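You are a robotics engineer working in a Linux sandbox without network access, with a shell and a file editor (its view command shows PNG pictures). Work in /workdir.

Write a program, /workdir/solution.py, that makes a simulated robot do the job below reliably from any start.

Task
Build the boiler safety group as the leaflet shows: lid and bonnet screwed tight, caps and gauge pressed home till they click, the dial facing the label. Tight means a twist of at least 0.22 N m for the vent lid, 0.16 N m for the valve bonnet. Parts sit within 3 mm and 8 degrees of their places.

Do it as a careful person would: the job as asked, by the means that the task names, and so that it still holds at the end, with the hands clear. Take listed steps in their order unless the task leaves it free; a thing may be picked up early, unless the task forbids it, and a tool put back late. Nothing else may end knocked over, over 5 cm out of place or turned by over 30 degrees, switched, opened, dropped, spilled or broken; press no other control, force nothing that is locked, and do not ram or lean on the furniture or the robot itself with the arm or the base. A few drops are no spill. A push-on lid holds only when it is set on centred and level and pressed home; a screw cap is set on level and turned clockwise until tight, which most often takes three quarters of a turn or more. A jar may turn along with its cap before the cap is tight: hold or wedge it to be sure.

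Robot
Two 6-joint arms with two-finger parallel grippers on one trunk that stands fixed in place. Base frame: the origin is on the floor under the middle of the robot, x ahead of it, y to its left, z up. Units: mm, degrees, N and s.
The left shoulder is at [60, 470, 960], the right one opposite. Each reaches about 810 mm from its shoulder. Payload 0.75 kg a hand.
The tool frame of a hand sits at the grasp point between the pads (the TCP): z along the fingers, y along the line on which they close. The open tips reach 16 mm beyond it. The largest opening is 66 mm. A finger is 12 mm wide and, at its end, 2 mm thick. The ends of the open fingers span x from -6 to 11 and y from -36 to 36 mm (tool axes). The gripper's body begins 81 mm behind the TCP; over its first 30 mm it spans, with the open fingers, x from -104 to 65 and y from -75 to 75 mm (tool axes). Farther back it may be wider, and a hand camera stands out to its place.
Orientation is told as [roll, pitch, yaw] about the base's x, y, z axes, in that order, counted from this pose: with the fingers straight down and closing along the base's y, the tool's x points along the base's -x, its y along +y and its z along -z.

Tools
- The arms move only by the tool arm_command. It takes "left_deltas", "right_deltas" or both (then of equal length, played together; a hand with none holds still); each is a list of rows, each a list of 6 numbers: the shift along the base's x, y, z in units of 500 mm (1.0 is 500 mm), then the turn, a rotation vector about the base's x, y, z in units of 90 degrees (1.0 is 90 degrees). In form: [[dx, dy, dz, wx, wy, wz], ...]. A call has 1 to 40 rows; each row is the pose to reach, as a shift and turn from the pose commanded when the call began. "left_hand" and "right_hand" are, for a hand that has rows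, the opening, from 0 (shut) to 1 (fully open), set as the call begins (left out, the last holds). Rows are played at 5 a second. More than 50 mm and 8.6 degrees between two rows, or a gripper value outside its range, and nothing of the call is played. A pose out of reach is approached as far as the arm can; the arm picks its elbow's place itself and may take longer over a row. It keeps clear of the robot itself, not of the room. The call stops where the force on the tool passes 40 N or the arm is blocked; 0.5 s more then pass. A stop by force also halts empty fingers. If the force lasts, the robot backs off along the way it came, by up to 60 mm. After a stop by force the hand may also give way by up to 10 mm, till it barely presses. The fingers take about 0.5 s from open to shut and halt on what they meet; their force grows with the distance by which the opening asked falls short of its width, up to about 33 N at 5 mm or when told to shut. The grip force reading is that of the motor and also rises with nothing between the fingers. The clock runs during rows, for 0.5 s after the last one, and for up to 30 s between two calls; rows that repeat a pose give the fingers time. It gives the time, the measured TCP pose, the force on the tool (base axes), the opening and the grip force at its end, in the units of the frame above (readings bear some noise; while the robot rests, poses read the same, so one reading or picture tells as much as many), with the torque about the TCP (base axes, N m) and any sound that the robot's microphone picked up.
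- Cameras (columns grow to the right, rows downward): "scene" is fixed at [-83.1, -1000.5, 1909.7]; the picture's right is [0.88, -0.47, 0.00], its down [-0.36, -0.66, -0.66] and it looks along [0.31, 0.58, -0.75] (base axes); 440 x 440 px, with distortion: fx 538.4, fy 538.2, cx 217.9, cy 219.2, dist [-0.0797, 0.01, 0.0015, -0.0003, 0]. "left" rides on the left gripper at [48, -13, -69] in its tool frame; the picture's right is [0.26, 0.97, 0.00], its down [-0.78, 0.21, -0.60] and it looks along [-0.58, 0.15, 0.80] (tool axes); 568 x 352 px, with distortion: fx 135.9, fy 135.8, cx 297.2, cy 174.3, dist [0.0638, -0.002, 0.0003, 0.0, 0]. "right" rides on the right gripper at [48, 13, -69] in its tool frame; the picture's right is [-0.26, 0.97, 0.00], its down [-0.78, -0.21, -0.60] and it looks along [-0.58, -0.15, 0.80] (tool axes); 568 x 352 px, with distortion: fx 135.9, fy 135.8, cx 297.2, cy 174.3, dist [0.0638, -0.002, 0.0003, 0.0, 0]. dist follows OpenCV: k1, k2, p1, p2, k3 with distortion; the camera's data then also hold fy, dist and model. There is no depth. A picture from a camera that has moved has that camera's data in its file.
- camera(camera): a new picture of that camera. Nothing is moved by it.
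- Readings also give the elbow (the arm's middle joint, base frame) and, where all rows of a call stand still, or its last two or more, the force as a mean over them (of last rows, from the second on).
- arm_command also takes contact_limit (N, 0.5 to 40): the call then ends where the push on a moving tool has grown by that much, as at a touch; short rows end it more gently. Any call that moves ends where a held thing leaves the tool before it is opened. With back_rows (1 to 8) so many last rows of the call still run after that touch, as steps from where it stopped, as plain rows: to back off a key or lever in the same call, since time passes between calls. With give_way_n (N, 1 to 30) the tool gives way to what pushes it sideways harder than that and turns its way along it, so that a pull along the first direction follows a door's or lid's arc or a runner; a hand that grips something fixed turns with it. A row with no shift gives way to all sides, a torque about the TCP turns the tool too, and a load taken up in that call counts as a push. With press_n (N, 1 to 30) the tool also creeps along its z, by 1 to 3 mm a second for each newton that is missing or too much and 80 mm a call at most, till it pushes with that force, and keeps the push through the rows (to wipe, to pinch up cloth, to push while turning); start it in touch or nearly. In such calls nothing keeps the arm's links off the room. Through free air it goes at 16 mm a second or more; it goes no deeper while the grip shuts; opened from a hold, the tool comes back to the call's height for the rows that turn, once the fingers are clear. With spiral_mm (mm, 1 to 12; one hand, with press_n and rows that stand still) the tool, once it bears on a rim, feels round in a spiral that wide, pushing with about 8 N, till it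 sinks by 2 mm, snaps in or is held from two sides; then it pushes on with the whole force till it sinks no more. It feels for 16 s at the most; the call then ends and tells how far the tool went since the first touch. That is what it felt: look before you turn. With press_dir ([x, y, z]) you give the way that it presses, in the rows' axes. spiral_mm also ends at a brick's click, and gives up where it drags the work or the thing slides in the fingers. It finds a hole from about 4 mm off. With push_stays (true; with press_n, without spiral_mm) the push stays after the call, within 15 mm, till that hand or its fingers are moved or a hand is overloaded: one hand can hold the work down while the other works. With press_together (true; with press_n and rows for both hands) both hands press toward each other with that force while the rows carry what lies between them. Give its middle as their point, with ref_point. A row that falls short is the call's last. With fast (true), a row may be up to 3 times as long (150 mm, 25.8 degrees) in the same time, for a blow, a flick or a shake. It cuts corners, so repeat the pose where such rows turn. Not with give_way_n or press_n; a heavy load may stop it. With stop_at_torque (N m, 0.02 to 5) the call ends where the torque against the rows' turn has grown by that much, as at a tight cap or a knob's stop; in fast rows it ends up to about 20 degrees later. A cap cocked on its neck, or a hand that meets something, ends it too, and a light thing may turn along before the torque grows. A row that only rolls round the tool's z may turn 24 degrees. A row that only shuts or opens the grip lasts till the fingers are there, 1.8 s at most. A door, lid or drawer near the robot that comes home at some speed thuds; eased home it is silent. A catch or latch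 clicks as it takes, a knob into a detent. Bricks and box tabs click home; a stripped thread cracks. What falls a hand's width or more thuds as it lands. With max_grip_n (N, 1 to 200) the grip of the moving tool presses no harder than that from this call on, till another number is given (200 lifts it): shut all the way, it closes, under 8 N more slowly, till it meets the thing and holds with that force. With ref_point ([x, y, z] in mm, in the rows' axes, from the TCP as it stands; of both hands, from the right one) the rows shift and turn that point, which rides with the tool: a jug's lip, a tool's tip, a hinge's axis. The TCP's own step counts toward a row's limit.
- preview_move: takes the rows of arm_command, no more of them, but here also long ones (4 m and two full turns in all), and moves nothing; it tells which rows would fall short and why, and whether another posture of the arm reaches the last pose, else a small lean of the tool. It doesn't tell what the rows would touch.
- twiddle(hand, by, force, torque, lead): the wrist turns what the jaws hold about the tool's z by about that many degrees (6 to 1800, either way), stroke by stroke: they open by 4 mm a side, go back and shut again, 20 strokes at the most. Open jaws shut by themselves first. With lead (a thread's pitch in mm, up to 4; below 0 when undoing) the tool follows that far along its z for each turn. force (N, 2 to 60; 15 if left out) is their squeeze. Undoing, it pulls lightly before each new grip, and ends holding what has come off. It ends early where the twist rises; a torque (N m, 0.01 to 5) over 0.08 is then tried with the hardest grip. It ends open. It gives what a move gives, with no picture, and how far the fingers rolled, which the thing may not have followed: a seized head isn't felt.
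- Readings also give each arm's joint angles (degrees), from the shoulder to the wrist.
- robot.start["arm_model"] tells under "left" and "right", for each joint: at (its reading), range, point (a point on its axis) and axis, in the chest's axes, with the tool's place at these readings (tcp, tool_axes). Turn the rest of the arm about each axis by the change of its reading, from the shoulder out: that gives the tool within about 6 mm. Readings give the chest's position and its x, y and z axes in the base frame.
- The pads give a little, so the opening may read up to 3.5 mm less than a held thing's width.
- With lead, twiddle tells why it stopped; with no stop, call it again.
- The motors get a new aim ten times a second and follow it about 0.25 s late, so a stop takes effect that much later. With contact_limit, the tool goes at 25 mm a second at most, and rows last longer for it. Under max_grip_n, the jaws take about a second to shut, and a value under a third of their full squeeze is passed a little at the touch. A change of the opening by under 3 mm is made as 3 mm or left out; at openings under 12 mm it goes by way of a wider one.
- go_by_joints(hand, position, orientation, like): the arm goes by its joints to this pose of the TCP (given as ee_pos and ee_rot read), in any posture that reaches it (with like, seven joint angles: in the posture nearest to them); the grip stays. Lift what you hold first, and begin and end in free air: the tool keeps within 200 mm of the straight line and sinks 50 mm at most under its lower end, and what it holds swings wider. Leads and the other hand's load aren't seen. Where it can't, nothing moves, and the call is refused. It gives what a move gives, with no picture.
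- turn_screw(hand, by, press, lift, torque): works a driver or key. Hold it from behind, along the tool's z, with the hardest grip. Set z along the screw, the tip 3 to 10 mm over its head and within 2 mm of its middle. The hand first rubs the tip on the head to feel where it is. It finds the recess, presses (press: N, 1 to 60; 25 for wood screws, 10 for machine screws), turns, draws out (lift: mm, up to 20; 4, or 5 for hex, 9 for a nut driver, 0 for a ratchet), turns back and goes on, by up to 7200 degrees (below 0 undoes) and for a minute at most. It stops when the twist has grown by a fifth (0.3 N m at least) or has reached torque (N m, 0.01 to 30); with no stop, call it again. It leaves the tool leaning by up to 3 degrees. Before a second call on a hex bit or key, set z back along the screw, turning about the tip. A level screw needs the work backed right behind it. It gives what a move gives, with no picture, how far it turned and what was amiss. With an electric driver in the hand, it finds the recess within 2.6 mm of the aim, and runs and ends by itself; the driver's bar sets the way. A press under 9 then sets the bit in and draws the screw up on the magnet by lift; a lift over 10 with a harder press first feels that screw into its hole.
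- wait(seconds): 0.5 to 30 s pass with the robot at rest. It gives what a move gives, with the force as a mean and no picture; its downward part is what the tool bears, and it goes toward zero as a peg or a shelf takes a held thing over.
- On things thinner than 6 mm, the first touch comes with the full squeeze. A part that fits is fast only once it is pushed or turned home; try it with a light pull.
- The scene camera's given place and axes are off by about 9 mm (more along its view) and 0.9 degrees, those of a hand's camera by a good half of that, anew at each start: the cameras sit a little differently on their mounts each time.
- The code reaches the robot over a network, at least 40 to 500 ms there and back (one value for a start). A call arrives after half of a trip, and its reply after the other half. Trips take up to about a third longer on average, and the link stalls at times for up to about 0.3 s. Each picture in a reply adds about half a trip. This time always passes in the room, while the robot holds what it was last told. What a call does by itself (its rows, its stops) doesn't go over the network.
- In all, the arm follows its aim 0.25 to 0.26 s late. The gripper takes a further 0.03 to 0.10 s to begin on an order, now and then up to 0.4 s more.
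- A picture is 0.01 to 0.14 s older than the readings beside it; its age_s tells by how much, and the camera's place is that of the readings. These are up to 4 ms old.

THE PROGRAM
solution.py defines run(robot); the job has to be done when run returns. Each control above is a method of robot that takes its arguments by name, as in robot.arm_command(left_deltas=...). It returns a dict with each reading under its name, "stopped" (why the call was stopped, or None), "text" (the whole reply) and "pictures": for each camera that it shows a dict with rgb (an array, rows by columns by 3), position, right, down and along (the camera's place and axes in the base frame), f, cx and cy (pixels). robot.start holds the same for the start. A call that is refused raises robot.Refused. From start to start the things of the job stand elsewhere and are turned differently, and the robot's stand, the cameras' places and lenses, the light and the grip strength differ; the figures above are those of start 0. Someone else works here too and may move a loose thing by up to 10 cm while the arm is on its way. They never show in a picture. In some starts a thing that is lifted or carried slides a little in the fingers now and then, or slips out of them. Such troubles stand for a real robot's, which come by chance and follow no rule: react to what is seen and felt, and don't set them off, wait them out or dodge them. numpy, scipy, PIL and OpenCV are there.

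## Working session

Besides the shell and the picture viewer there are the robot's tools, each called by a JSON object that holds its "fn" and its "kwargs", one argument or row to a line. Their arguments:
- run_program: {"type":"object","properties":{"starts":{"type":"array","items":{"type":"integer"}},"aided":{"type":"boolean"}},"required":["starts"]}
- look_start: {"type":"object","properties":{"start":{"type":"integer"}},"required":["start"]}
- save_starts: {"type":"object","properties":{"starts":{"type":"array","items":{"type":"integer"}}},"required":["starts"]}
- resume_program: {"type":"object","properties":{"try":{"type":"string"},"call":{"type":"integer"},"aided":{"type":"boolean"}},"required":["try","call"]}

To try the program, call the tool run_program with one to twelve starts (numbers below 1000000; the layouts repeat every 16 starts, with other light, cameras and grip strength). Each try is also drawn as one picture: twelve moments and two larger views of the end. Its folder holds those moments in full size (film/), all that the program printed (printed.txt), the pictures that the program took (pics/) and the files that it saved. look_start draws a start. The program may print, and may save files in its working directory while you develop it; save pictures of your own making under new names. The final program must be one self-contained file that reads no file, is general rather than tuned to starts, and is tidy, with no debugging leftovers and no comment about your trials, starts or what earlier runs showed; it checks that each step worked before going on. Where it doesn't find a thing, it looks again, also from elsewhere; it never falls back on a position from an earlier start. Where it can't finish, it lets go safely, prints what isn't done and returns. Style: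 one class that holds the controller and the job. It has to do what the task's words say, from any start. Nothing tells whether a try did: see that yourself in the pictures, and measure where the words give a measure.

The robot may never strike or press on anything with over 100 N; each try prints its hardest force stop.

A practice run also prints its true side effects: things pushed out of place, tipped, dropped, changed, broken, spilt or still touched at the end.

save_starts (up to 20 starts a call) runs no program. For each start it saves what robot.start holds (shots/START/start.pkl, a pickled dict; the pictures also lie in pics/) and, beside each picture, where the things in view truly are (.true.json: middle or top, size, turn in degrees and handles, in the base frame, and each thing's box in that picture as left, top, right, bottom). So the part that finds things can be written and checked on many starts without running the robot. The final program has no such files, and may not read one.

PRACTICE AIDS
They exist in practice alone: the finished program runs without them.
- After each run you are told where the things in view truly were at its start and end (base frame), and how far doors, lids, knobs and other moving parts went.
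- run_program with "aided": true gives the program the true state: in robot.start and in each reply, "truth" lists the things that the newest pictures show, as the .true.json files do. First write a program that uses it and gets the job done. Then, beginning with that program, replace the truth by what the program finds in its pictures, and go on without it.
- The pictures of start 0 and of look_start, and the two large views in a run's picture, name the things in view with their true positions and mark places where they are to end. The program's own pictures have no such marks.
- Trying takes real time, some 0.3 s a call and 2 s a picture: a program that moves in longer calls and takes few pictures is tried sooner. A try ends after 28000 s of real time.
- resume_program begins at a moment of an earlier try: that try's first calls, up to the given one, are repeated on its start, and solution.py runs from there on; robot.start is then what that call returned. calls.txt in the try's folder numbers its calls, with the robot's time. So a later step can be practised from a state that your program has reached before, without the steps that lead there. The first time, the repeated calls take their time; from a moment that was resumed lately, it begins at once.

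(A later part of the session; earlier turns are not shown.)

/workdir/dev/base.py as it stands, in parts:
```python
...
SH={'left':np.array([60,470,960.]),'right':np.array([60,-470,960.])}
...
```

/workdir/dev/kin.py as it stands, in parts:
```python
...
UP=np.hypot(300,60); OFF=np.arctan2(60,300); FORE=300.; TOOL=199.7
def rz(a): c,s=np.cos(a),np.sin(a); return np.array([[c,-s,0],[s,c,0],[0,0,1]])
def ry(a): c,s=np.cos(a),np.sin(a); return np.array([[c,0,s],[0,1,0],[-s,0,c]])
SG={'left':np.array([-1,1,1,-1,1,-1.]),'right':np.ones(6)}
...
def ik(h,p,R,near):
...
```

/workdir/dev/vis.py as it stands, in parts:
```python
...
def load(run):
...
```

```bash
cd /workdir/dev; cat edges.py fing.py geo.py a7.py
```

```text
from vis import *
from types import SimpleNamespace as NS
# material: rgb, spread of log brightness, spread of log chroma
MAT={'wood':((200,165,115),.25,.05),'bench':((95,120,105),.25,.05),'plate':((70,90,110),.3,.06),'brass':((165,120,30),.6,.25),
 'white':((215,212,208),.2,.05),'black':((50,50,55),.35,.06),'red':((175,45,45),.25,.15),'fibre':((160,70,50),.25,.12),'steel':((140,140,140),.6,.06),
 'oak':((175,125,90),.35,.07),'finger':((22,22,22),.4,.15),'room':((170,170,170),.8,.08),'side':((35,44,52),.3,.06),'dial':((215,212,208),.3,.05)}
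NAMES=list(MAT); MI={n:i for i,n in enumerate(NAMES)}
def feat(rgb):
    L=np.log(np.asarray(rgb,np.float32)+8)
    return np.stack([L[...,1],L[...,0]-L[...,1],L[...,2]-L[...,1]],-1)
MU=feat([MAT[n][0] for n in NAMES]); VAR=np.array([[MAT[n][1],MAT[n][2],MAT[n][2]] for n in NAMES])**2
AX={'z':np.eye(3),'x':np.eye(3)[:,[1,2,0]],'y':np.eye(3)[:,[2,0,1]]}
def cyl(mat,r,a,b,at=(0,0,0),axis='z',use=1,tag=None):
    return NS(box=False,mat=MI[mat],R=AX[axis],c=np.array(at,float)+AX[axis][:,2]*(a+b)/2,h=np.array([r,r,abs(b-a)/2],float),use=use,tag=tag)
def box(mat,lo,hi,use=1,tag=None):
    lo=np.array(lo,float);hi=np.array(hi,float)
    return NS(box=True,mat=MI[mat],R=np.eye(3),c=(lo+hi)/2,h=(hi-lo)/2,use=use,tag=tag)
def body(name,solids,t=(0,0,0),R=np.eye(3)): return NS(name=name,solids=solids,t=np.array(t,float),R=np.array(R,float))
def cast(bodies,o,D):
    """first hit of rays o+s*D: s, material, body index"""
    S=[(s,b,i) for i,b in enumerate(bodies) for s in b.solids]
    R=np.array([b.R@s.R for s,b,_ in S]); c=np.array([b.t+b.R@s.c for s,b,_ in S]); h=np.array([s.h for s,_,_ in S])[:,None]
    isbox=np.array([s.box for s,_,_ in S])[:,None]
    O=np.einsum('mi,mij->mj',o-c,R)[:,None]; d=D@R; d=np.where(abs(d)<1e-9,1e-9,d)
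    a=(-h-O)/d; b=(h-O)/d; lo=np.minimum(a,b); hi=np.maximum(a,b)
    A=d[...,0]**2+d[...,1]**2; B=O[...,0]*d[...,0]+O[...,1]*d[...,1]; C=O[...,0]**2+O[...,1]**2-h[...,0]**2
    disc=B*B-A*C; sq=np.sqrt(np.maximum(disc,0))
    near=np.maximum(np.where(isbox,np.maximum(lo[...,0],lo[...,1]),(-B-sq)/A),lo[...,2])
    far=np.minimum(np.where(isbox,np.minimum(hi[...,0],hi[...,1]),(-B+sq)/A),hi[...,2])
    s=np.where((near<far)&(near>0),near,np.inf); k=s.argmin(0); s=s[k,np.arange(len(D))]; hit=np.isfinite(s)
    return s,np.where(hit,np.array([x.mat for x,_,_ in S])[k],MI['room']),np.where(hit,np.array([i for _,_,i in S])[k],-1)
def outline(s,eye,f,gap=2.5):
    """silhouette points, tangents of a solid in its frame"""
    h=s.h; P=[];T=[]
    step=max(np.linalg.norm(np.maximum(abs(eye)-h,0)),40)/f*gap
    def line(a,b):
        n=int(np.clip(np.linalg.norm(b-a)/step,1,90)); P.append(a+np.outer((np.arange(n)+.5)/n,b-a)); T.append(np.tile((b-a)/np.linalg.norm(b-a),(n,1)))
    if s.box:
        for i,j,k in ((0,1,2),(1,2,0),(2,0,1)):
            if h[k]<1.5: continue
            for u in (-1,1):
                for v in (-1,1):
                    if (u*eye[i]>h[i])!=(v*eye[j]>h[j]):
                        a=np.zeros(3); a[i]=u*h[i]; a[j]=v*h[j]; e=np.eye(3)[k]*h[k]; line(a-e,a+e)
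    else:
        r=h[0]; rho=np.hypot(eye[0],eye[1]); n=int(np.clip(2*np.pi*r/step,10,70)); a=(np.arange(n)+.5)*2*np.pi/n
        u=np.c_[np.cos(a),np.sin(a),np.zeros(n)]; side=u@eye>r
        for z in (-1,1):
            k=side!=(z*eye[2]>h[2]); P.append(u[k]*r+[0,0,z*h[2]]); T.append(np.cross([0,0,1],u[k]))
        if rho>r and h[2]>.7:
            for g in (-1,1):
                a=np.arctan2(eye[1],eye[0])+g*np.arccos(r/rho); e=np.array([r*np.cos(a),r*np.sin(a),0]); line(e-[0,0,h[2]],e+[0,0,h[2]])
    if not P: return np.zeros((0,3)),np.zeros((0,3))
    return np.vstack(P),np.vstack(T)
def contour(cam,b,world,gap=2.5,clear=1.5):
    eye=cam['t']; P=[];N=[];M=[];K=[];L=[]
    for i,s in enumerate(b.solids):
        if not s.use: continue
        R=b.R@s.R; c=b.t+b.R@s.c; p,t=outline(s,(eye-c)@R,cam['f'],gap); L.append(p/s.h); p=p@R.T+c
        n=np.cross(p-eye,t@R.T); n/=np.linalg.norm(n,axis=1)[:,None]+1e-12; n*=np.sign(np.sum(n*(p-c),1))[:,None]
        P.append(p);N.append(n);M.append(np.full(len(p),s.mat));K.append(np.full(len(p),i))
    P,N,M,K,L=map(np.concatenate,(P,N,M,K,L))
    X=(P-eye)@cam['R']; uv=project(cam,P); H,W=cam['rgb'].shape[:2]
    ok=(X[:,2]>10)&(np.hypot(X[:,0],X[:,1])<2.4*X[:,2])&(uv[:,0]>3)&(uv[:,0]<W-4)&(uv[:,1]>3)&(uv[:,1]<H-4)
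    if 'hide' in cam: ok[ok]=~cam['hide'][uv[ok,1].round().astype(int),uv[ok,0].round().astype(int)]
    P,N,M,K,L,uv=P[ok],N[ok],M[ok],K[ok],L[ok],uv[ok]
    if len(P)==0: return None
    D=P-eye; e=np.linalg.norm(D,axis=1)[:,None]/cam['f']; n=len(P)
    s,m,_=cast(world,eye,np.vstack([D+N*e*clear,D+N*e*.2,D-N*e*.1]))
    ok=(s[:n]>1-12*e[:,0]/np.linalg.norm(D,axis=1))&(m[:n]!=M)&(m[n:2*n]==m[:n])&(m[2*n:]==M)
    P,N,M,K,L,uv,bg=P[ok],N[ok],M[ok],K[ok],L[ok],uv[ok],m[:n][ok]
    if len(P)==0: return None
    T=np.cross(P-eye,N); T/=np.linalg.norm(T,axis=1)[:,None]
    t2=project(cam,P+T*.1)-uv; n2=t2[:,::-1]*[1,-1]; n2/=np.linalg.norm(n2,axis=1)[:,None]
    g=np.sum((project(cam,P+N*.1)-uv)*n2,1)/.1; n2*=np.sign(g)[:,None]
    return NS(P=P,N=N,g=abs(g),uv=uv,n=n2,fg=M,bg=bg,k=K,L=L)
def search(cam,c,radius):
    """offset (px) of the best edge along each normal, and its weight"""
    if 'img' not in cam: cam['img']=cam['rgb'].astype(np.float32)
    s=np.arange(-radius-3,radius+3.01,.5); t=c.n[:,::-1]*[1,-1]
    prof=0
    for k in (-1,0,1):
        U=(c.uv[:,None]+c.n[:,None]*s[None,:,None]+k*.8*t[:,None]).astype(np.float32)
        prof=prof+cv2.remap(cam['img'],U[...,0],U[...,1],cv2.INTER_CUBIC,borderMode=cv2.BORDER_REPLICATE)/3
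    prof=np.maximum(prof,0)
    dm=MU[c.fg]-MU[c.bg]; w=dm/(VAR[c.fg]+VAR[c.bg]); w/=np.sum(w*dm,1)[:,None]
    v=np.einsum('nkc,nc->nk',feat(prof),w)
    step=(v[:,2:-10]+v[:,3:-9]+v[:,4:-8]-v[:,8:-4]-v[:,9:-3]-v[:,10:-2])/3; ss=s[6:-6]
    score=np.minimum(step,1.0+.1*step)*(1-.35*(ss/(radius+.5))**2)
    if 'hide' in cam:
        U=(c.uv[:,None]+c.n[:,None]*ss[None,:,None]).astype(np.float32)
        score[cv2.remap(cam['hide'].view(np.uint8),U[...,0],U[...,1],cv2.INTER_NEAREST,borderValue=1)>0]=0
    k=score.argmax(1); i=np.arange(len(k)); strength=step[i,k]*(score[i,k]>0)
    k=k+6; dc=prof[i,k-4]-prof[i,k+4]; u=np.einsum('nkc,nc->nk',prof,dc); gr=np.zeros_like(u); gr[:,2:-2]=u[:,:-4]+u[:,1:-3]-u[:,3:-1]-u[:,4:]
    win=k[:,None]+np.arange(-3,4); j=k-3+gr[i[:,None],win].argmax(1)
    a,b,e=gr[i,j-1],gr[i,j],gr[i,j+1]; d=s[j]+.5*np.clip(.5*(a-e)/np.minimum(a-2*b+e,-1e-6),-.5,.5)
    return d,np.clip((strength-.2)/.3,0,1)*(b>=np.maximum(a,e))
def rows(c,centre):
    G=c.N*c.g[:,None]; return np.c_[G,np.cross(c.P-centre,G)*np.pi/180]
def robust(J,d,w,Pi,x0,scale,sigma=1.):
    x=np.zeros(J.shape[1])
    for it in range(6):
        k=w/(1+((d-J@x)/scale)**2)**2/sigma**2
        A=J.T@(J*k[:,None]); x=np.linalg.solve(A+Pi,J.T@(k*d)-Pi@x0)
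    return x,A,k*sigma**2
def merge(cs):
    cs=[c for c in cs if c is not None]
    return NS(**{k:np.concatenate([getattr(c,k) for c in cs]) for k in vars(cs[0])}) if cs else None
def fitcam(cam,use,world,radii,cov):
    x0=np.zeros(6); Pi=np.linalg.inv(cov)
    for r in radii:
        c=merge([contour(cam,b,world,2.5 if r<5 else 4) for b in use])
        if c is None: return None
        d,w=search(cam,c,r); J=-rows(c,cam['t'])
        x,A,k=robust(J,d,w,Pi,x0,max(r*.6,1.),max(1.,r/2))
        cam['t']=cam['t']+x[:3]; cam['R']=rot(x[3:])@cam['R']; x0+=x
    cam['A']=A; cam['fit']=(k.sum()/len(k),len(k),np.sqrt(np.sum(k*(d-J@x)**2)/k.sum()))
    return c,d-J@x,k
def show(cam,c,d=None,k=None,scale=3,crop=None):
    im=cv2.resize(cam['rgb'][...,::-1],None,fx=scale,fy=scale,interpolation=cv2.INTER_CUBIC)
    if c is not None:
      for i,u in enumerate(c.uv):
        cv2.circle(im,tuple(np.round(((u+.5)*scale-.5)*8).astype(int)),7,(255,0,255) if k is None or k[i]>.3 else (0,0,255),-1,cv2.LINE_AA,3)
    if crop is not None: im=im[max(0,crop[1])*scale:crop[3]*scale,max(0,crop[0])*scale:crop[2]*scale]
    return cv2.rotate(im,cv2.ROTATE_180) if cam['h']!='scene' else im
from edges import *
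FV=np.array([[7.4,.4,16.1],[-2.4,.1,15.8],[-24.5,6.2,-47.1],[14.2,14.7,-16.7]])
def fpts(w,V=FV):
    P=[];T=[];O=[]
    for s in (-1,1):
        U=V*[1,s,1]+[0,s*w/2,0]
        for a,b,n in ((0,1,3),(1,2,24),(0,3,16)):
            t=(np.arange(n)+1)/(n+1); P.append(U[a]+np.outer(t,U[b]-U[a])); T.append(np.tile(U[b]-U[a],(n,1))); O.append(np.tile(U.mean(0),(n,1)))
    return map(np.vstack,(P,T,O))
def fcontour(c,w,V=FV):
    P,T,O=fpts(w,V); N=np.cross(P-c['t'],T); N/=np.linalg.norm(N,axis=1)[:,None]; N*=np.sign(np.sum(N*(P-O),1))[:,None]
    uv=project(c,P); n=(project(c,P+T*1e-3)-uv)[:,::-1]*[1,-1]; n/=np.linalg.norm(n,axis=1)[:,None]
    g=np.sum((project(c,P+N*.1)-uv)*n,1)/.1
    return NS(P=P,N=N,g=abs(g),uv=uv,n=n*np.sign(g)[:,None],fg=np.full(len(P),MI['finger']),bg=np.full(len(P),MI['room']))
def fit_mount(cams):
    cams=[{k:v for k,v in c.items() if k!='hide'} for c in cams if c['w']>25]; R,t=mount(cams[0]['h'])
    g=np.arange(-18,18.1,1.5); G=np.stack(np.meshgrid(g,g,g),-1).reshape(-1,3); sc=-np.sum(G**2,1)/3000
    for c in cams[:3]:
        c['R'],c['t']=R,t; k=fcontour(c,c['w']); L=np.log(cv2.GaussianBlur(c['rgb'][...,1].astype(np.float32),(0,0),1.2)+8)
        U=project(c,k.P[None,::2]-G[:,None]); f=lambda u:cv2.remap(L,*u.astype(np.float32).transpose(2,0,1),cv2.INTER_LINEAR,borderMode=cv2.BORDER_REPLICATE)
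        sc+=np.clip(f(U+3*k.n[::2])-f(U-3*k.n[::2]),-.3,1).mean(1)
    x0=np.r_[G[sc.argmax()],0,0,0]; t=t+x0[:3]; Pi=np.diag(1/np.array([5,5,5,.25,.25,.25])**2)
    for r in (6,4,3,2,2):
        J=[];D=[];W=[]
        for c in cams:
            c['R'],c['t']=R,t; k=fcontour(c,c['w']); d,w=search(c,k,r); J.append(-rows(k,t));D.append(d);W.append(w)
        J,D,W=map(np.concatenate,(J,D,W)); x,A,k=robust(J,D,W,Pi,x0,max(.7,r*.4)); x0+=x; t=t+x[:3]; R=rot(x[3:])@R
    return R,t,x0,np.sqrt(np.sum(k*(D-J@x)**2)/k.sum())
FZ=np.array([16,-17,-35,-50,-85.])
FB=np.array([[-2.6,7.4,0,1.5],[-14,14.2,3,14.7],[-20.5,18,5,26],[-25.5,24,6,36],[-38,26,8,40.]])
def fhit(o,D,w,FB=FB,pad=0):
    hit=np.zeros(len(D),bool)
    for s in (-1,1):
        O=o*[1,s,1]-[0,w/2,0]; d=D*np.array([1,s,1],np.float32)
        for i in range(len(FZ)-1):
            k=(FB[i+1]-FB[i])/(FZ[i+1]-FZ[i]); b=FB[i]-k*FZ[i]
            n=np.array([[-1,0,k[0]],[1,0,-k[1]],[0,-1,k[2]],[0,1,-k[3]],[0,0,1],[0,0,-1]],np.float32); e=np.array([-b[0],b[1],-b[2],b[3],FZ[i],-FZ[i+1]])+pad
            nd=n@d.T; t=(e-n@O)[:,None].astype(np.float32)/np.where(nd==0,1e-9,nd)
            hit|=np.where(nd<0,t,0).max(0)<np.where(nd>=0,t,1e9).min(0)
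    return hit
from fing import *
FB[2:,1]=[17,29,12]; FB[2:,3]=[31,26,44]
G=dict(pz=10,px=55,py=120,lx0=-52,lx1=-37,ly=55,bx=12,by0=-82,by1=88,bz0=28,bz1=52,vy=76,vr=25,vz0=52,vz1=88,vn=21,vz2=101,gr=11,gz=68,gy=0,
 wy=-74,wr=18,wz0=48,wz1=74,wn=14,wz2=86,bh=12,cx=0,b0=-120,b1=180,bw=370,sz=0)
import os
if os.path.exists('G.pkl'): G.update(pickle.load(open('G.pkl','rb')))
def stand(S,G=G):
    g=NS(**G)
    return body('stand',[box('plate',(-g.px,-g.py,g.pz-.4),(g.px,g.py,g.pz)),box('side',(-g.px,-g.py,g.sz),(g.px,g.py,g.pz-.4),use=0),box('white',(g.lx0,-g.ly,g.pz-.2),(g.lx1,g.ly,g.pz+.2)),
      box('brass',(g.cx-g.bx,g.by0,g.bz0),(g.cx+g.bx,g.by1,g.bz1)),cyl('brass',17,g.pz,g.bz0,use=0),
      cyl('brass',g.vr,g.vz0,g.vz1,(g.cx,g.vy,0)),cyl('brass',g.vn,g.vz1,g.vz2,(g.cx,g.vy,0)),cyl('brass',g.gr,g.bz1,g.gz,(g.cx,g.gy,0)),
      cyl('brass',g.wr,g.wz0,g.wz1,(g.cx,g.wy,0)),cyl('brass',g.wn,g.wz1,g.wz2,(g.cx,g.wy,0)),cyl('brass',15,-116,-80,(0,0,60),'y',use=0)],(S[0],S[1],732))
def board(S,G=G):
    g=NS(**G)
    return body('board',[box('wood',(g.b0,-g.bw,-g.bh),(g.b1,g.bw,0)),box('bench',(-400,-900,-40),(600,900,-g.bh),use=0)],(S[0],S[1],732))
UV2=np.stack(np.meshgrid(np.arange(0,568,2)+.5,np.arange(0,352,2)+.5),-1).reshape(-1,2)
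_D={}
def prepare(c,Rm,tm):
    if not _D: _D[0]=rays(dict(c,R=np.eye(3)),UV2).astype(np.float32)
    m=fhit(tm,_D[0]@Rm.T.astype(np.float32),c['w'],FB).reshape(176,284).astype(np.uint8)
    c['hide']=cv2.dilate(cv2.resize(m,(568,352),interpolation=cv2.INTER_NEAREST),np.ones((5,5)))>0
    c['Rm'],c['tm']=Rm,tm
from geo import *
M=pickle.load(open('mounts.pkl','rb')); allc=[]
for run in sorted(glob.glob('../runs/006_*'))+['../runs/005_start3']:
    cams=load(run); st=pickle.load(open(run+'/log.pkl','rb'))[0]
    S=np.array(cams[-1]['truth']['safety group stand']['centre'])
    for h in SH:
        Rm,tm=M[run,h]; p=st['pictures'][h]; tR=rmat(st[h+'_ee_rot']); u,_,v=np.linalg.svd(tR.T@np.c_[p['right'],p['down'],p['along']]); Rn=u@v; tn=tR.T@(p['position']-np.array(st[h+'_ee_pos']))
        prev=np.zeros(3)
        for c in cams:
            if c['h']!=h: continue
            prepare(c,Rm,tm); c['S']=S
            c['tR']=c['R0']@Rn.T; c['tp']=c['t0']-c['tR']@tn
            c['R']=c['tR']@Rm; c['t']=c['tp']+c['tR']@tm
            B=board(S); T=stand(S); T2=body('s',T.solids[:1],T.t); world=[B,T]
            # coarse: turn only
            k=merge([contour(c,b,world,6) for b in (B,T2)])
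            F=cv2.GaussianBlur(feat(c['rgb']),(0,0),2); dm=MU[k.fg]-MU[k.bg]; w=dm/(VAR[k.fg]+VAR[k.bg]); w/=np.sum(w*dm,1)[:,None]
            g=np.arange(-8,8.1,1.); W=np.stack(np.meshgrid(g,g,g),-1).reshape(-1,3); d=W@(-rows(k,c['tp']))[:,3:].T
            s=np.arange(-60,60.1,1); f=lambda o:np.einsum('nkc,nc->nk',cv2.remap(F,*(k.uv[:,None]+k.n[:,None]*(s+o)[None,:,None]).astype(np.float32).transpose(2,0,1),cv2.INTER_LINEAR,borderMode=cv2.BORDER_REPLICATE),w)
            stp=np.clip(f(-4)-f(4),0,1); sc=stp[np.arange(len(k.P)),np.clip(np.round(d+60).astype(int),0,120)].mean(1)
            w0=W[sc.argmax()]; c['R']=rot(w0)@c['R']; c['t']=c['tp']+rot(w0)@(c['t']-c['tp'])
            fitcam(c,[B,T2],world,(12,8,6,4,3,2),np.diag([8,8,8,3,3,3.])**2)
            R=c['R']@Rm.T; p=c['t']-R@tm
            if run.endswith(('t2','t3')): print(run[-7:],h,c['q'],'dp',p-c['tp'],'dw',rvec(R@c['tR'].T),np.array(c['fit']))
            c.pop('img'); allc.append(c)
pickle.dump(allc,open('cams.pkl','wb'))
ims=[]
for c in [c for c in allc if '005' in c['run']][2:11]:
    T=stand(c['S']); ims.append(show(c,merge([contour(c,b,[T,board(c['S'])]) for b in (T,board(c['S']))]),scale=2,crop=(130,0,460,220)))
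montage(ims,3,'../v/a.png')
```

```bash
cd /workdir/dev; cat a8.py a9.py e2.py; cat ../tools_montage.py; ls ../v; ls ../shots | head -30
```

```text
from geo import *
cams=pickle.load(open('cams.pkl','rb'))
keys=[k for k in G if k not in('py',)]
for r in (6,5,4,3,2,2,2,2):
    H=np.eye(len(keys))*.05; b=np.zeros(len(keys)); store=[]
    D={}
    for f in (stand,board):
        b0=f((0,0)); D[f]=[]
        for k in keys:
            b1=f((0,0),dict(G,**{k:G[k]+1})); D[f].append([(s1.c-s0.c,s1.h-s0.h) for s0,s1 in zip(b0.solids,b1.solids)])
        D[f]=np.array(D[f])
    for c in cams:
        W={f:f(c['S']) for f in (stand,board)}; Js=[];ds=[];ws=[]
        for f,bd in W.items():
            k=contour(c,bd,list(W.values()))
            if k is None: continue
            d,w=search(c,k,r); dP=D[f][:,k.k,0]+D[f][:,k.k,1]*k.L
            Js.append(np.c_[-rows(k,c['t']),np.einsum('pnc,nc->np',dP,k.N*k.g[:,None])]); ds.append(d); ws.append(w)
        c.pop('img',0)
        J,d,w=map(np.concatenate,(Js,ds,ws)); w=w/(1+(d/max(.7,r*.5))**2)**2
        A=J.T@(J*w[:,None]); g=J.T@(w*d); A[:6,:6]+=np.eye(6)*.02; Ai=np.linalg.inv(A[:6,:6])
        H+=A[6:,6:]-A[6:,:6]@Ai@A[:6,6:]; b+=g[6:]-A[6:,:6]@Ai@g[:6]; store.append((Ai,A[:6,6:],g[:6],np.sum(w*d*d),w.sum()))
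    x=np.linalg.solve(H,b)
    for k,v in zip(keys,x): G[k]+=v
    for c,(Ai,B,g,_,_) in zip(cams,store):
        y=Ai@(g-B@x); c['t']=c['t']+y[:3]; c['R']=rot(y[3:])@c['R']
    print(r,np.sqrt(sum(s[3] for s in store)/sum(s[4] for s in store)),sum(s[4] for s in store))
sd=np.sqrt(np.diag(np.linalg.inv(H)))*.4
print({k:(round(G[k],2),round(s,2)) for k,s in zip(keys,sd)}.__repr__().replace('np.float64',''))
pickle.dump({k:float(v) for k,v in G.items()},open('G.pkl','wb')); pickle.dump(cams,open('cams.pkl','wb'))
ims=[]
for c in [c for c in cams if '005' in c['run']][2:8]:
    T=stand(c['S']); ims.append(show(c,merge([contour(c,b,[T,board(c['S'])]) for b in (T,board(c['S']))]),scale=3,crop=(150,20,460,210)))
montage(ims,2,'../v/a.png')
from geo import *
cams=pickle.load(open('cams.pkl','rb'))
# best close views of each thing, re-projected to an undistorted camera
def view(c,P,half,n=300):
    z=P-c['t']; D=np.linalg.norm(z); z/=D; x=np.cross(z,[0,0,1.]); x/=np.linalg.norm(x); y=np.cross(z,x)
    g=np.linspace(-half,half,n); Q=P+g[None,:,None]*x+g[:,None,None]*y; U=project(c,Q).astype(np.float32)
    return cv2.remap(c['rgb'],U[...,0],U[...,1],cv2.INTER_CUBIC)[...,::-1].copy()
if __name__=='__main__':
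  ims=[]
  for name,half in [('float',36),('fibre washer',40),('vent lid',36),('vent cap',18),('valve spindle',36),('spring',24),('spring collar',18),('valve bonnet',40),('valve cap',24),('pressure gauge',48)]:
    L=[]
    for c in cams:
        P=np.array(c['truth'][name]['centre']); X=(P-c['t'])@c['R']; u=project(c,P)
        if X[2]>10 and 25<u[0]<540 and 22<u[1]<330 and not c['hide'][int(u[1])-10:int(u[1])+15,int(u[0])-10:int(u[0])+10].any(): L.append((np.linalg.norm(project(c,P+c['R'][:,1])-u),c))
    L.sort(key=lambda l:-l[0])
    ims+=[view(c,np.array(c['truth'][name]['centre']),half,230) for _,c in L[:4]]
  montage(ims,8,'../v/a.png')
def reach_ok(h,p,R,m=8):
    w=p-R[:,2]*TOOL-SH[h]
    if np.linalg.norm(w)>UP+FORE-m: return False
    q=ik(h,p,R,np.array([30,30,80,0,60,0.]))
    return q[1]<67 and q[4]>8 and abs(q[3])<100 and abs(q[5])<160
def run(robot):
    d=Dev(robot); t0=time.time(); rng=np.random.default_rng(int(abs(robot.start['left_ee_pos'][0]*10)))
    def go(h,p,R,**k):
        p=np.array(p,float); p0=d.pose(h)[0]
        far=np.linalg.norm((p-p0)[:2])>30
        if far and p0[2]<880: d.move(h,[p0[0],p0[1],890],speed=45)
        if far and p[2]<880: d.move(h,[p[0],p[1],890],R,speed=45)
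        d.move(h,p,R,speed=45,**k)
    def park(h):
        p=np.array([300,SH[h][1]*1.1,1000]); go(h,p,aim(0,0))
    park('left'); park('right'); d.pic('scene')
    S=np.array(d.truth['safety group stand']['centre'],float)
    names={'left':['float','fibre washer','vent lid','vent cap','pressure gauge'],'right':['valve spindle','spring','spring collar','valve bonnet','valve cap']}
    k=0
    for h in SH:
        sg=1 if h=='left' else -1
        T=[]
        for n in names[h]:
            t=d.truth.get(n)
            if t: T.append((np.array(t['centre'][:2]+[max(t['foot_top_z'][1]+35,815)],float),n))
        T+=[(S*[1,1,0]+[0,y,z],'stand') for y,z in ((70,880),(0,875),(-70,875))]
        T+=[(S*[1,1,0]+[rng.uniform(-80,30),sg*rng.uniform(50,300),rng.uniform(880,1000)],'free') for i in range(4)]
        T.sort(key=lambda t:-sg*t[0][1])
        for p,n in T:
            if np.all(abs(p-S)[:2]<[110,170]): p[2]=max(p[2],875)
            for i in range(400):
                R=aim(radial(h,p)+rng.uniform(-25,25),rng.uniform(0,42),0)
                if reach_ok(h,p,R) and reach_ok(h,np.r_[p[:2],890],R,2): break
                if i>30: p=p+0.3*(SH[h]-p)*[1,1,0]/200
            op=[1,.75,.5,1,.25,0][k%6]; k+=1
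            go(h,p,R,**{h+'_hand':op}); d.pic(h)
        park(h)
    print('t',time.time()-t0)
    d.save()
import sys, cv2, numpy as np
def montage(files, cols, out, scale=1):
    ims=[cv2.imread(f) if isinstance(f,str) else f for f in files]
    ims=[cv2.resize(i,None,fx=scale,fy=scale,interpolation=cv2.INTER_CUBIC) for i in ims]
    h=max(i.shape[0] for i in ims); w=max(i.shape[1] for i in ims)
    rows=(len(ims)+cols-1)//cols
    M=np.zeros((rows*h,cols*w,3),np.uint8)
    for k,i in enumerate(ims):
        M[k//cols*h:k//cols*h+i.shape[0],k%cols*w:k%cols*w+i.shape[1]]=i
    cv2.imwrite(out,M)
if __name__=='__main__':
    montage(sys.argv[4:],int(sys.argv[2]),sys.argv[1],float(sys.argv[3]))
a.png
b.png
scenes.png
0
1
10
1008
11
12
13
14
15
16
17
2
3
31
4
47
5
5010
6
7
8
9
```

View /workdir/start0/pics/000_scene.png

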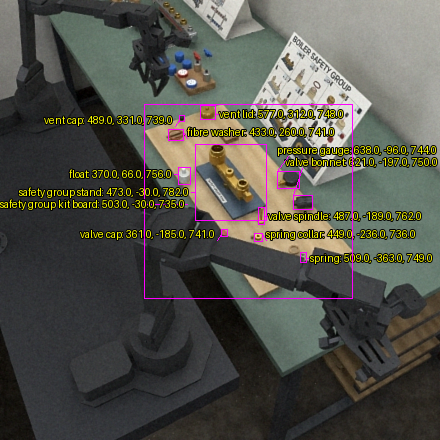

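```bash
cd /workdir/dev; python a9.py; python -c "
import json,glob
d=json.load(open(glob.glob('../shots/0/pics/*scene*.true.json')[0]))
print(json.dumps(d)[:3500])"
```

```text
{"time_s": 0.0, "things": [{"name": "float", "centre": [370.0, 66.0, 756.0], "size": [33.0, 33.0, 48.0], "yaw": -63.0, "tilt": 0, "foot_top_z": [732.0, 780.0], "box": [178, 167, 190, 184]}, {"name": "fibre washer", "centre": [433.0, 260.0, 741.0], "size": [50.0, 50.0, 3.0], "yaw": -90.0, "tilt": 0, "foot_top_z": [740.0, 743.0], "box": [168, 129, 183, 140]}, {"name": "valve spindle", "centre": [487.0, -189.0, 762.0], "size": [20.0, 20.0, 60.0], "yaw": 68.0, "tilt": 0, "foot_top_z": [732.0, 792.0], "box": [258, 207, 264, 224]}, {"name": "spring", "centre": [509.0, -363.0, 749.0], "size": [15.0, 15.0, 34.0], "yaw": -57.0, "tilt": 0, "foot_top_z": [732.0, 766.0], "box": [300, 252, 306, 262]}, {"name": "spring collar", "centre": [449.0, -236.0, 736.0], "size": [19.0, 19.0, 9.0], "yaw": -134.0, "tilt": 0, "foot_top_z": [732.0, 741.0], "box": [254, 233, 262, 241]}, {"name": "vent lid", "centre": [577.0, 312.0, 748.0], "size": [50.0, 50.0, 32.0], "yaw": -179.0, "tilt": 0, "foot_top_z": [732.0, 764.0], "box": [200, 105, 215, 119]}, {"name": "vent cap", "centre": [489.0, 331.0, 739.0], "size": [16.0, 16.0, 15.0], "yaw": 165.0, "tilt": 0, "foot_top_z": [732.0, 747.0], "box": [179, 115, 184, 121]}, {"name": "valve bonnet", "centre": [621.0, -197.0, 750.0], "size": [38.0, 38.0, 52.0], "yaw": 157.0, "tilt": 93, "foot_top_z": [730.0, 771.0], "box": [293, 195, 312, 209]}, {"name": "valve cap", "centre": [361.0, -185.0, 741.0], "size": [30.0, 30.0, 18.0], "yaw": -112.0, "tilt": 0, "foot_top_z": [732.0, 750.0], "box": [221, 229, 227, 236]}, {"name": "pressure gauge", "centre": [638.0, -96.0, 744.0], "size": [50.0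, 24.0, 73.0], "yaw": 93.0, "tilt": 90, "foot_top_z": [732.0, 755.0], "box": [277, 171, 299, 188]}, {"name": "safety group stand", "centre": [473.0, -30.0, 782.0], "size": [240.0, 110.0, 101.0], "yaw": -90.0, "tilt": 0, "foot_top_z": [732.0, 833.0], "box": [195, 144, 266, 220]}, {"name": "safety group kit board", "centre": [503.0, -30.0, 735.0], "size": [740.0, 300.0, 30.0], "yaw": -90.0, "tilt": 0, "foot_top_z": [720.0, 750.0], "box": [144, 104, 352, 298]}]}
```

View /workdir/v/a.png

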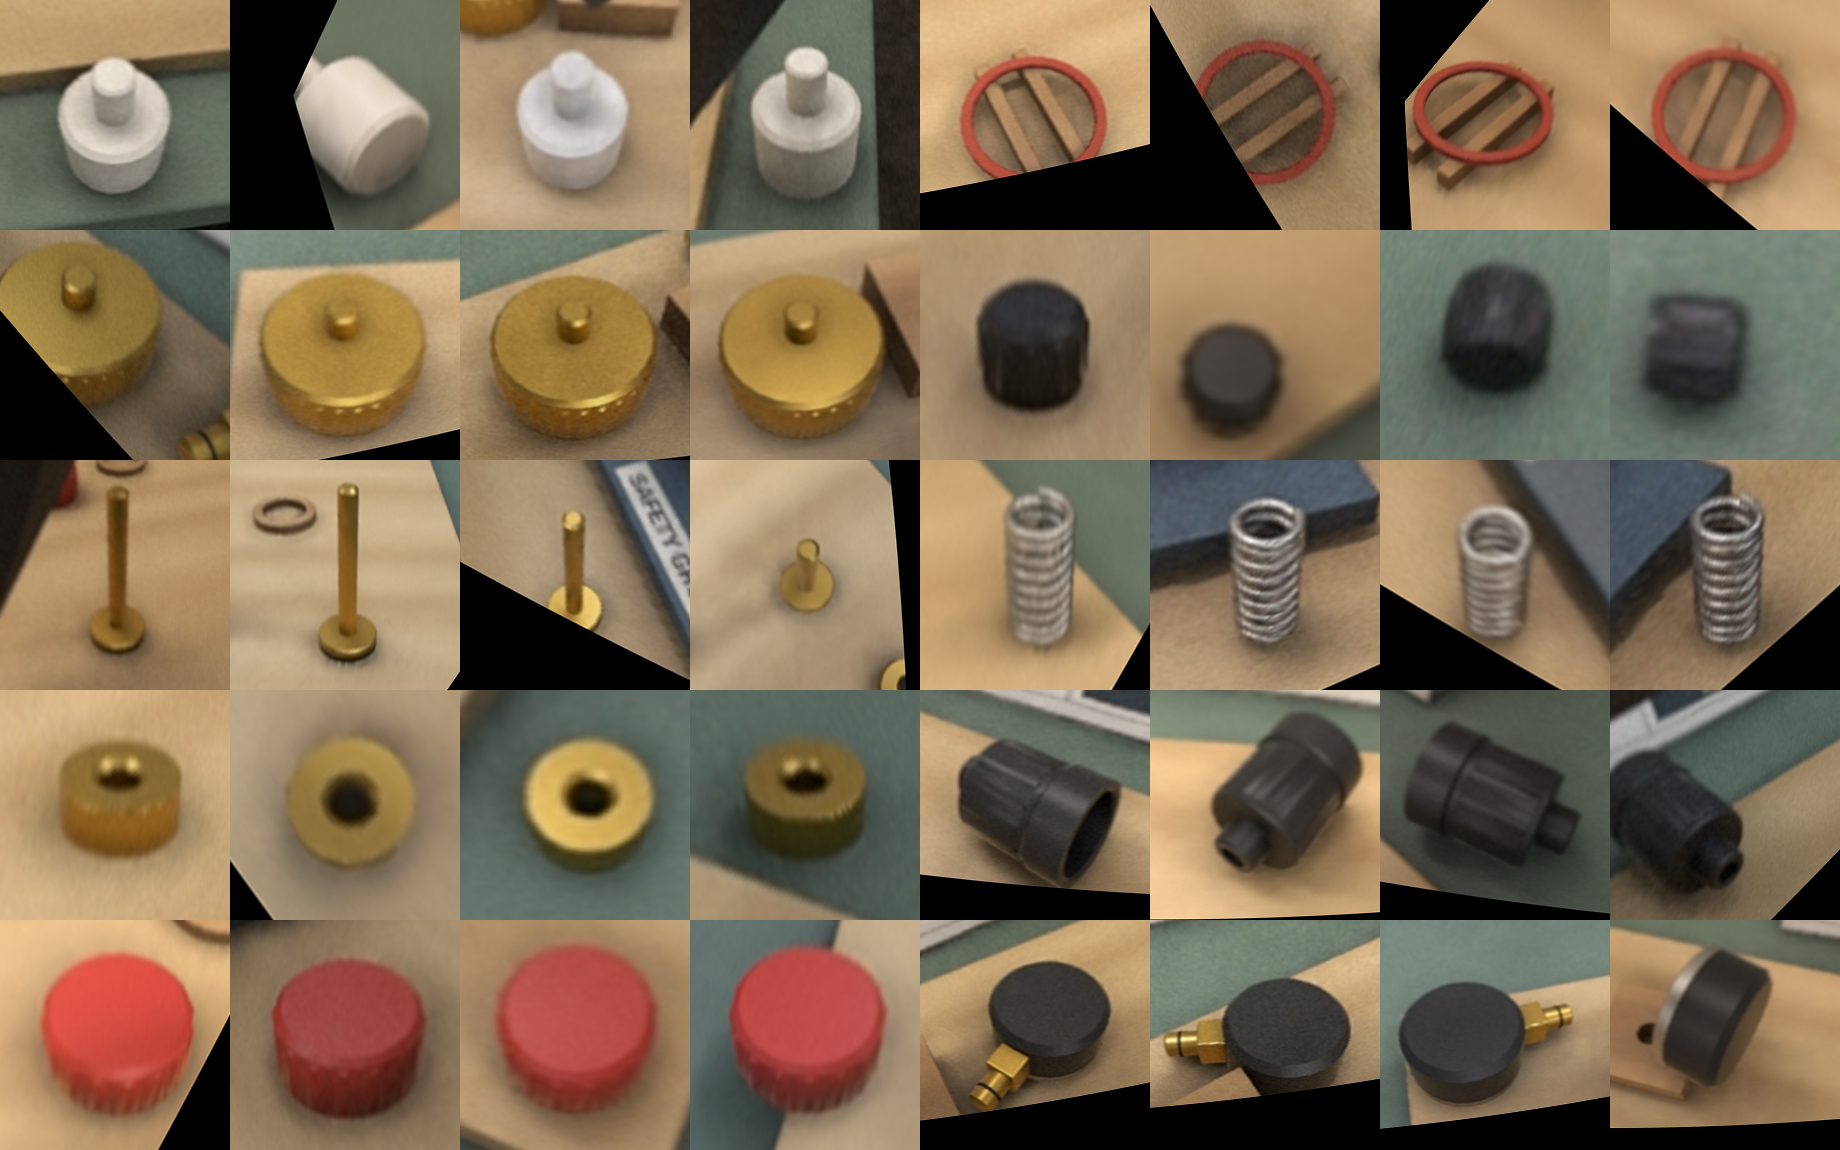

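```bash
cd /workdir/dev; cat > b1.py <<'E'
from geo import *
cams=pickle.load(open('cams.pkl','rb'))
def chain(h,q):
    a=np.radians(q)*SG[h]; s=SG[h]
    A=rz(a[0]); e=SH[h]+A@ry(a[1]+OFF)@[0,0,UP]; B=A@ry(a[1]+a[2]); w=e+B@[0,0,FORE]
    C=B@rz(a[3]); D=C@ry(a[4]); R=D@rz(a[5])
    ax=np.array([A[:,2],A[:,1],A[:,1],B[:,2],C[:,1],R[:,2]])*s[:,None]; pt=np.array([SH[h],SH[h],e,w,w,w])
    return w+R[:,2]*TOOL,R,ax,pt
def jac(h,q):
    p,R,ax,pt=chain(h,q); return np.c_[np.cross(ax,p-pt)*np.pi/180,ax].T
def grav(h,q):
    p,R,ax,pt=chain(h,q); e,w=pt[2],pt[3]
    M=[(0.8,(SH[h]+e)/2+(e-SH[h])*.2,1),(0.75,(e+w)/2,2),(.9,w+R[:,2]*75,5)]
    return np.array([sum(ax[j]@np.cross(c-pt[j],[0,0,-9.81*m])/1000 for m,c,k in M if k>=j) for j in range(6)])
if __name__=='__main__':
  groups={}
  for c in cams: groups.setdefault((c['run'],c['h']),[]).append(c)
  for (run,h),cs in groups.items():
    E=[]
    for c in cs:
        R=c['R']@c['Rm'].T; p=c['t']-R@c['tm']; q=ik(h,c['tp'],c['tR'],c['q']); qt=ik(h,p,R,q)
        E.append(np.r_[q,qt-q,grav(h,q)[1:5],c['fit'][1]])
    E=np.array(E)
    print(run[-8:],h,'mean',np.median(E[:,6:12],0),'sd',1.48*np.median(abs(E[:,6:12]-np.median(E[:,6:12],0)),0))
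    if '005' in run or 't12' in run: print(E)
E
python b1.py
```

```text
_start10 left mean [ 1.17  0.12 -0.29 -3.08  0.16  3.85] sd [0.19 0.31 0.45 0.46 0.24 0.45]
_start10 right mean [ 0.13 -0.13 -0.01 -0.3  -0.07 -0.26] sd [0.08 0.1  0.15 0.11 0.08 0.07]
_start12 left mean [-0.29 -1.4   1.94  1.83 -2.18  3.18] sd [0.26 0.52 0.7  0.24 0.65 0.47]
[[ 14.7   27.42 107.44  36.68  17.52 -52.29  -0.49  -1.04   1.81   2.96  -2.22   2.03   7.14   2.99  -0.08   0.22 160.  ]
 [ 15.    58.47  42.96   4.66  61.39 -16.19  -0.58  -2.5    4.86   2.    -4.07   2.87  10.1    3.87  -0.05   0.19  81.  ]
 [ 21.31  30.96  67.18   2.12  73.18 -15.59  -0.72  -1.22   1.76   2.04  -1.91   3.03   8.28   3.81  -0.02   0.1  191.  ]
 [ 25.95  24.13 104.72   4.47  39.35 -18.02  -0.46  -1.05   1.62   2.06  -2.07   3.09   6.9    3.06  -0.03   0.13 183.  ]
 [ 23.48  18.19  83.67   9.23  59.4  -26.23  -0.47  -1.35   1.74   1.78  -1.96   3.3    7.15   3.89  -0.09   0.21 226.  ]
 [ 42.94  24.13 110.52 -21.8   24.39  39.93  -0.02  -1.18   1.72   1.67  -2.15   3.92   6.77   2.92   0.07   0.21 136.  ]
 [ 23.65  63.68  37.1   13.67  47.   -24.27  -0.3   -2.96   6.06   2.12  -4.46   2.67  10.45   4.04  -0.11   0.34 120.  ]
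 [ 41.99  18.46  89.3  -23.62  34.95  33.3   -0.13  -1.15   1.3    1.6   -1.58   3.83   7.28   3.98   0.14   0.36 190.  ]
 [ 42.91  28.98  64.05  -9.26  66.07  23.26  -0.21  -1.46   2.06   1.8   -2.11   3.72   8.27   3.98   0.1    0.23 229.  ]
 [ 34.35  55.76  36.08   7.53  72.4  -23.47  -0.28  -2.59   4.83   1.84  -3.82   3.21  10.04   3.93  -0.08   0.18 242.  ]
 [ 40.12  52.65  48.35   4.77  44.79  -8.55  -0.19  -1.75   3.07   1.72  -2.95   3.51  10.02   4.06  -0.04   0.37 190.  ]
 [ 42.19  61.27  32.69  15.25  48.87 -23.86  -0.06  -2.8    5.12   1.81  -3.94   3.15  10.47   4.14  -0.13   0.38 171.  ]]
_start12 right mean [ 1.22  0.61 -0.9  -3.47  0.6   1.69] sd [0.07 0.38 0.73 0.12 0.23 0.14]
[[ 10.07  35.97  87.6    7.    33.68 -15.41   1.11  -0.18   0.91  -3.5   -0.98   1.79   8.26   3.38  -0.04   0.25  98.  ]
 [ 19.77  27.16 101.8   -3.7   26.74   5.64   1.26   0.33  -0.29  -3.61   0.28   1.77   7.32   3.19   0.01   0.27 103.  ]
 [ 21.58  26.69  74.12  11.07  59.35 -28.85   1.31   0.44  -0.61  -3.69   0.45   1.87   8.     3.91  -0.11   0.22 242.  ]
 [ 16.58  65.3   35.82  17.02  42.3  -27.42   0.51   5.52 -12.8   -3.06  10.25   2.9   10.53   4.08  -0.13   0.37  79.  ]
 [ 25.84  17.72  76.52   9.65  67.48 -28.79   1.25   0.43  -0.65  -3.5    0.59   1.7    7.17   3.95  -0.1    0.2  232.  ]
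 [ 31.84  19.72  84.5   19.8   44.11 -35.34   1.22   0.48  -0.64  -3.5    0.46   1.68   7.41   3.99  -0.15   0.32 304.  ]
 [ 38.27  48.51  54.84   4.45  44.45  -8.44   1.22   0.85  -1.33  -3.41   0.76   1.65   9.74   4.    -0.04   0.35 260.  ]
 [ 40.4   43.1   53.22   3.16  54.62  -6.44   1.25   0.74  -1.09  -3.44   0.61   1.7    9.44   4.05  -0.03   0.32 256.  ]
 [ 40.56  30.38  89.22  40.14  27.01 -57.58   1.15   0.49  -0.7   -3.52   0.57   1.57   8.07   3.66  -0.17   0.24 256.  ]
 [ 44.95  57.76  41.07  -6.13  41.76   8.96   1.16   1.18  -2.03  -3.23   1.08   1.43  10.32   4.13   0.05   0.42 189.  ]
 [ 51.42  61.23  36.06   6.06  69.54 -25.15   1.17   0.92  -1.45  -3.29   0.75   1.44  10.2    3.87  -0.06   0.15 129.  ]
 [ 49.23  56.87  41.46  -7.83  44.27  11.63   1.25   1.18  -2.1   -3.36   1.24   1.64  10.27   4.12   0.06   0.4  227.  ]]
_start14 left mean [-0.27 -0.45  0.59  1.1  -0.62  4.52] sd [0.15 0.15 0.43 0.59 0.45 0.83]
_start14 right mean [-0.55 -0.1   0.51  0.72  0.16 -3.43] sd [0.11 0.15 0.54 0.31 0.45 0.37]
_start15 left mean [-0.03 -2.33  3.84  1.53 -4.3  -0.68] sd [0.18 0.76 1.51 0.26 0.86 0.39]
_start15 right mean [ 0.5   0.   -0.19 -1.74  0.54 -0.22] sd [0.08 0.21 0.28 0.3  0.24 0.33]
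6_start2 left mean [ 0.43 -0.27  0.18 -1.19 -0.26 -2.2 ] sd [0.07 0.3  0.36 0.25 0.21 0.26]
6_start2 right mean [ 1.5   0.81 -1.3  -4.36  1.27 -0.85] sd [0.07 0.19 0.77 0.19 0.31 0.21]
6_start8 left mean [ 0.78  0.47 -0.76 -2.32  1.17  0.47] sd [0.1  0.39 0.59 0.24 0.32 0.31]
6_start8 right mean [ 0.1   1.29 -2.51 -1.35  3.18 -1.44] sd [0.06 0.82 1.52 0.38 0.52 0.64]
5_start3 left mean [ 0.89  0.04  0.18 -1.92 -0.96  2.86] sd [0.11 0.14 0.23 0.29 0.37 0.35]
[[  42.82    9.28  121.45    3.01   18.16   -4.72    0.97   -0.17    0.34   -2.6    -1.01    3.59    5.52    3.19   -0.01    0.34  256.  ]
 [  43.22   27.26   85.37    0.22   66.9    -1.85    0.72   -0.03    0.16   -1.82   -0.87    2.76    7.6     3.47   -0.      0.01  248.  ]
 [  48.24   41.31   60.47   -0.18   77.48    3.03    0.71    0.09    0.03   -1.8    -0.92    2.74    8.95    3.68    0.      0.01  226.  ]
 [  52.98   47.25   52.42   -1.48   69.52    8.36    0.71    0.1    -0.07   -1.78   -0.85    2.77    9.48    3.82    0.02    0.12  204.  ]
 [  60.25   25.34  109.99  -71.43   20.25   93.75    0.82    0.04    0.2    -1.25   -1.29    2.08    6.98    3.02    0.15   -0.02  211.  ]
 [  69.36   36.57   92.67  -55.93   42.43  100.18    0.88    0.04    0.28   -1.87   -1.23    2.78    8.05    3.13    0.29   -0.07  271.  ]
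 [  60.58   21.31  120.72  -76.04   30.67  116.36    1.01   -0.08    0.46   -1.97   -1.19    2.94    6.17    2.59    0.2    -0.18  285.  ]
 [  20.7    23.37  115.18   63.53   40.38 -115.12    0.91   -0.12    0.27   -2.36   -1.37    3.38    6.45    2.67   -0.25   -0.17  308.  ]
 [  34.1    36.94   69.1    10.24   73.61  -89.63    0.9     0.4    -0.57   -2.18   -0.6     3.22    8.56    3.61   -0.11    0.    293.  ]
 [  43.19   57.51   33.9     4.5    91.52 -106.83    0.95    1.74   -3.25   -2.19    0.77    3.21    9.9     3.72   -0.05   -0.03  218.  ]]
5_start3 right mean [ 0.03 -0.21 -0.01  0.48  0.54 -0.5 ] sd [0.1  0.14 0.26 0.56 0.46 0.71]
[[ 51.71  43.2   57.72  -1.24  69.06   7.24   0.03   0.34  -0.98   0.43   1.05  -0.27   9.2    3.8    0.01   0.12 273.  ]
 [ 37.84  31.22  98.31  57.68  34.08 -91.93  -0.02  -0.13  -0.17  -0.73   0.45   0.43   7.67   3.19  -0.24  -0.01 333.  ]
 [ 55.87  26.66 101.97 -23.33  16.65  31.03   0.2   -0.26   0.38  -0.13  -0.25   0.13   7.4    3.32   0.06   0.34 305.  ]
 [ 46.03  16.46 114.35  -0.2   38.49   1.36  -0.06  -0.32  -0.01   0.74   0.62  -0.83   6.05   2.96   0.     0.12 215.  ]
 [ 46.3   -0.03 137.63 -17.41   1.17  18.34   0.07  -0.74   0.    15.94   0.98 -16.12   4.26   2.97   0.     0.42 334.  ]
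 [ 55.26  28.06 107.75  -2.82  34.25  12.54   0.18  -0.16  -0.     0.53   0.41  -0.55   6.94   2.73   0.01   0.11 180.  ]
 [ 60.08  35.47  92.54 -14.2   27.4   26.28   0.02  -0.28   0.37   0.98  -0.35  -1.31   8.07   3.24   0.06   0.26 172.  ]
 [ 36.8   31.18 100.36   4.73  31.71 -12.17  -0.08  -0.08  -0.19   0.31   0.71  -0.46   7.48   3.    -0.02   0.19 134.  ]]
```

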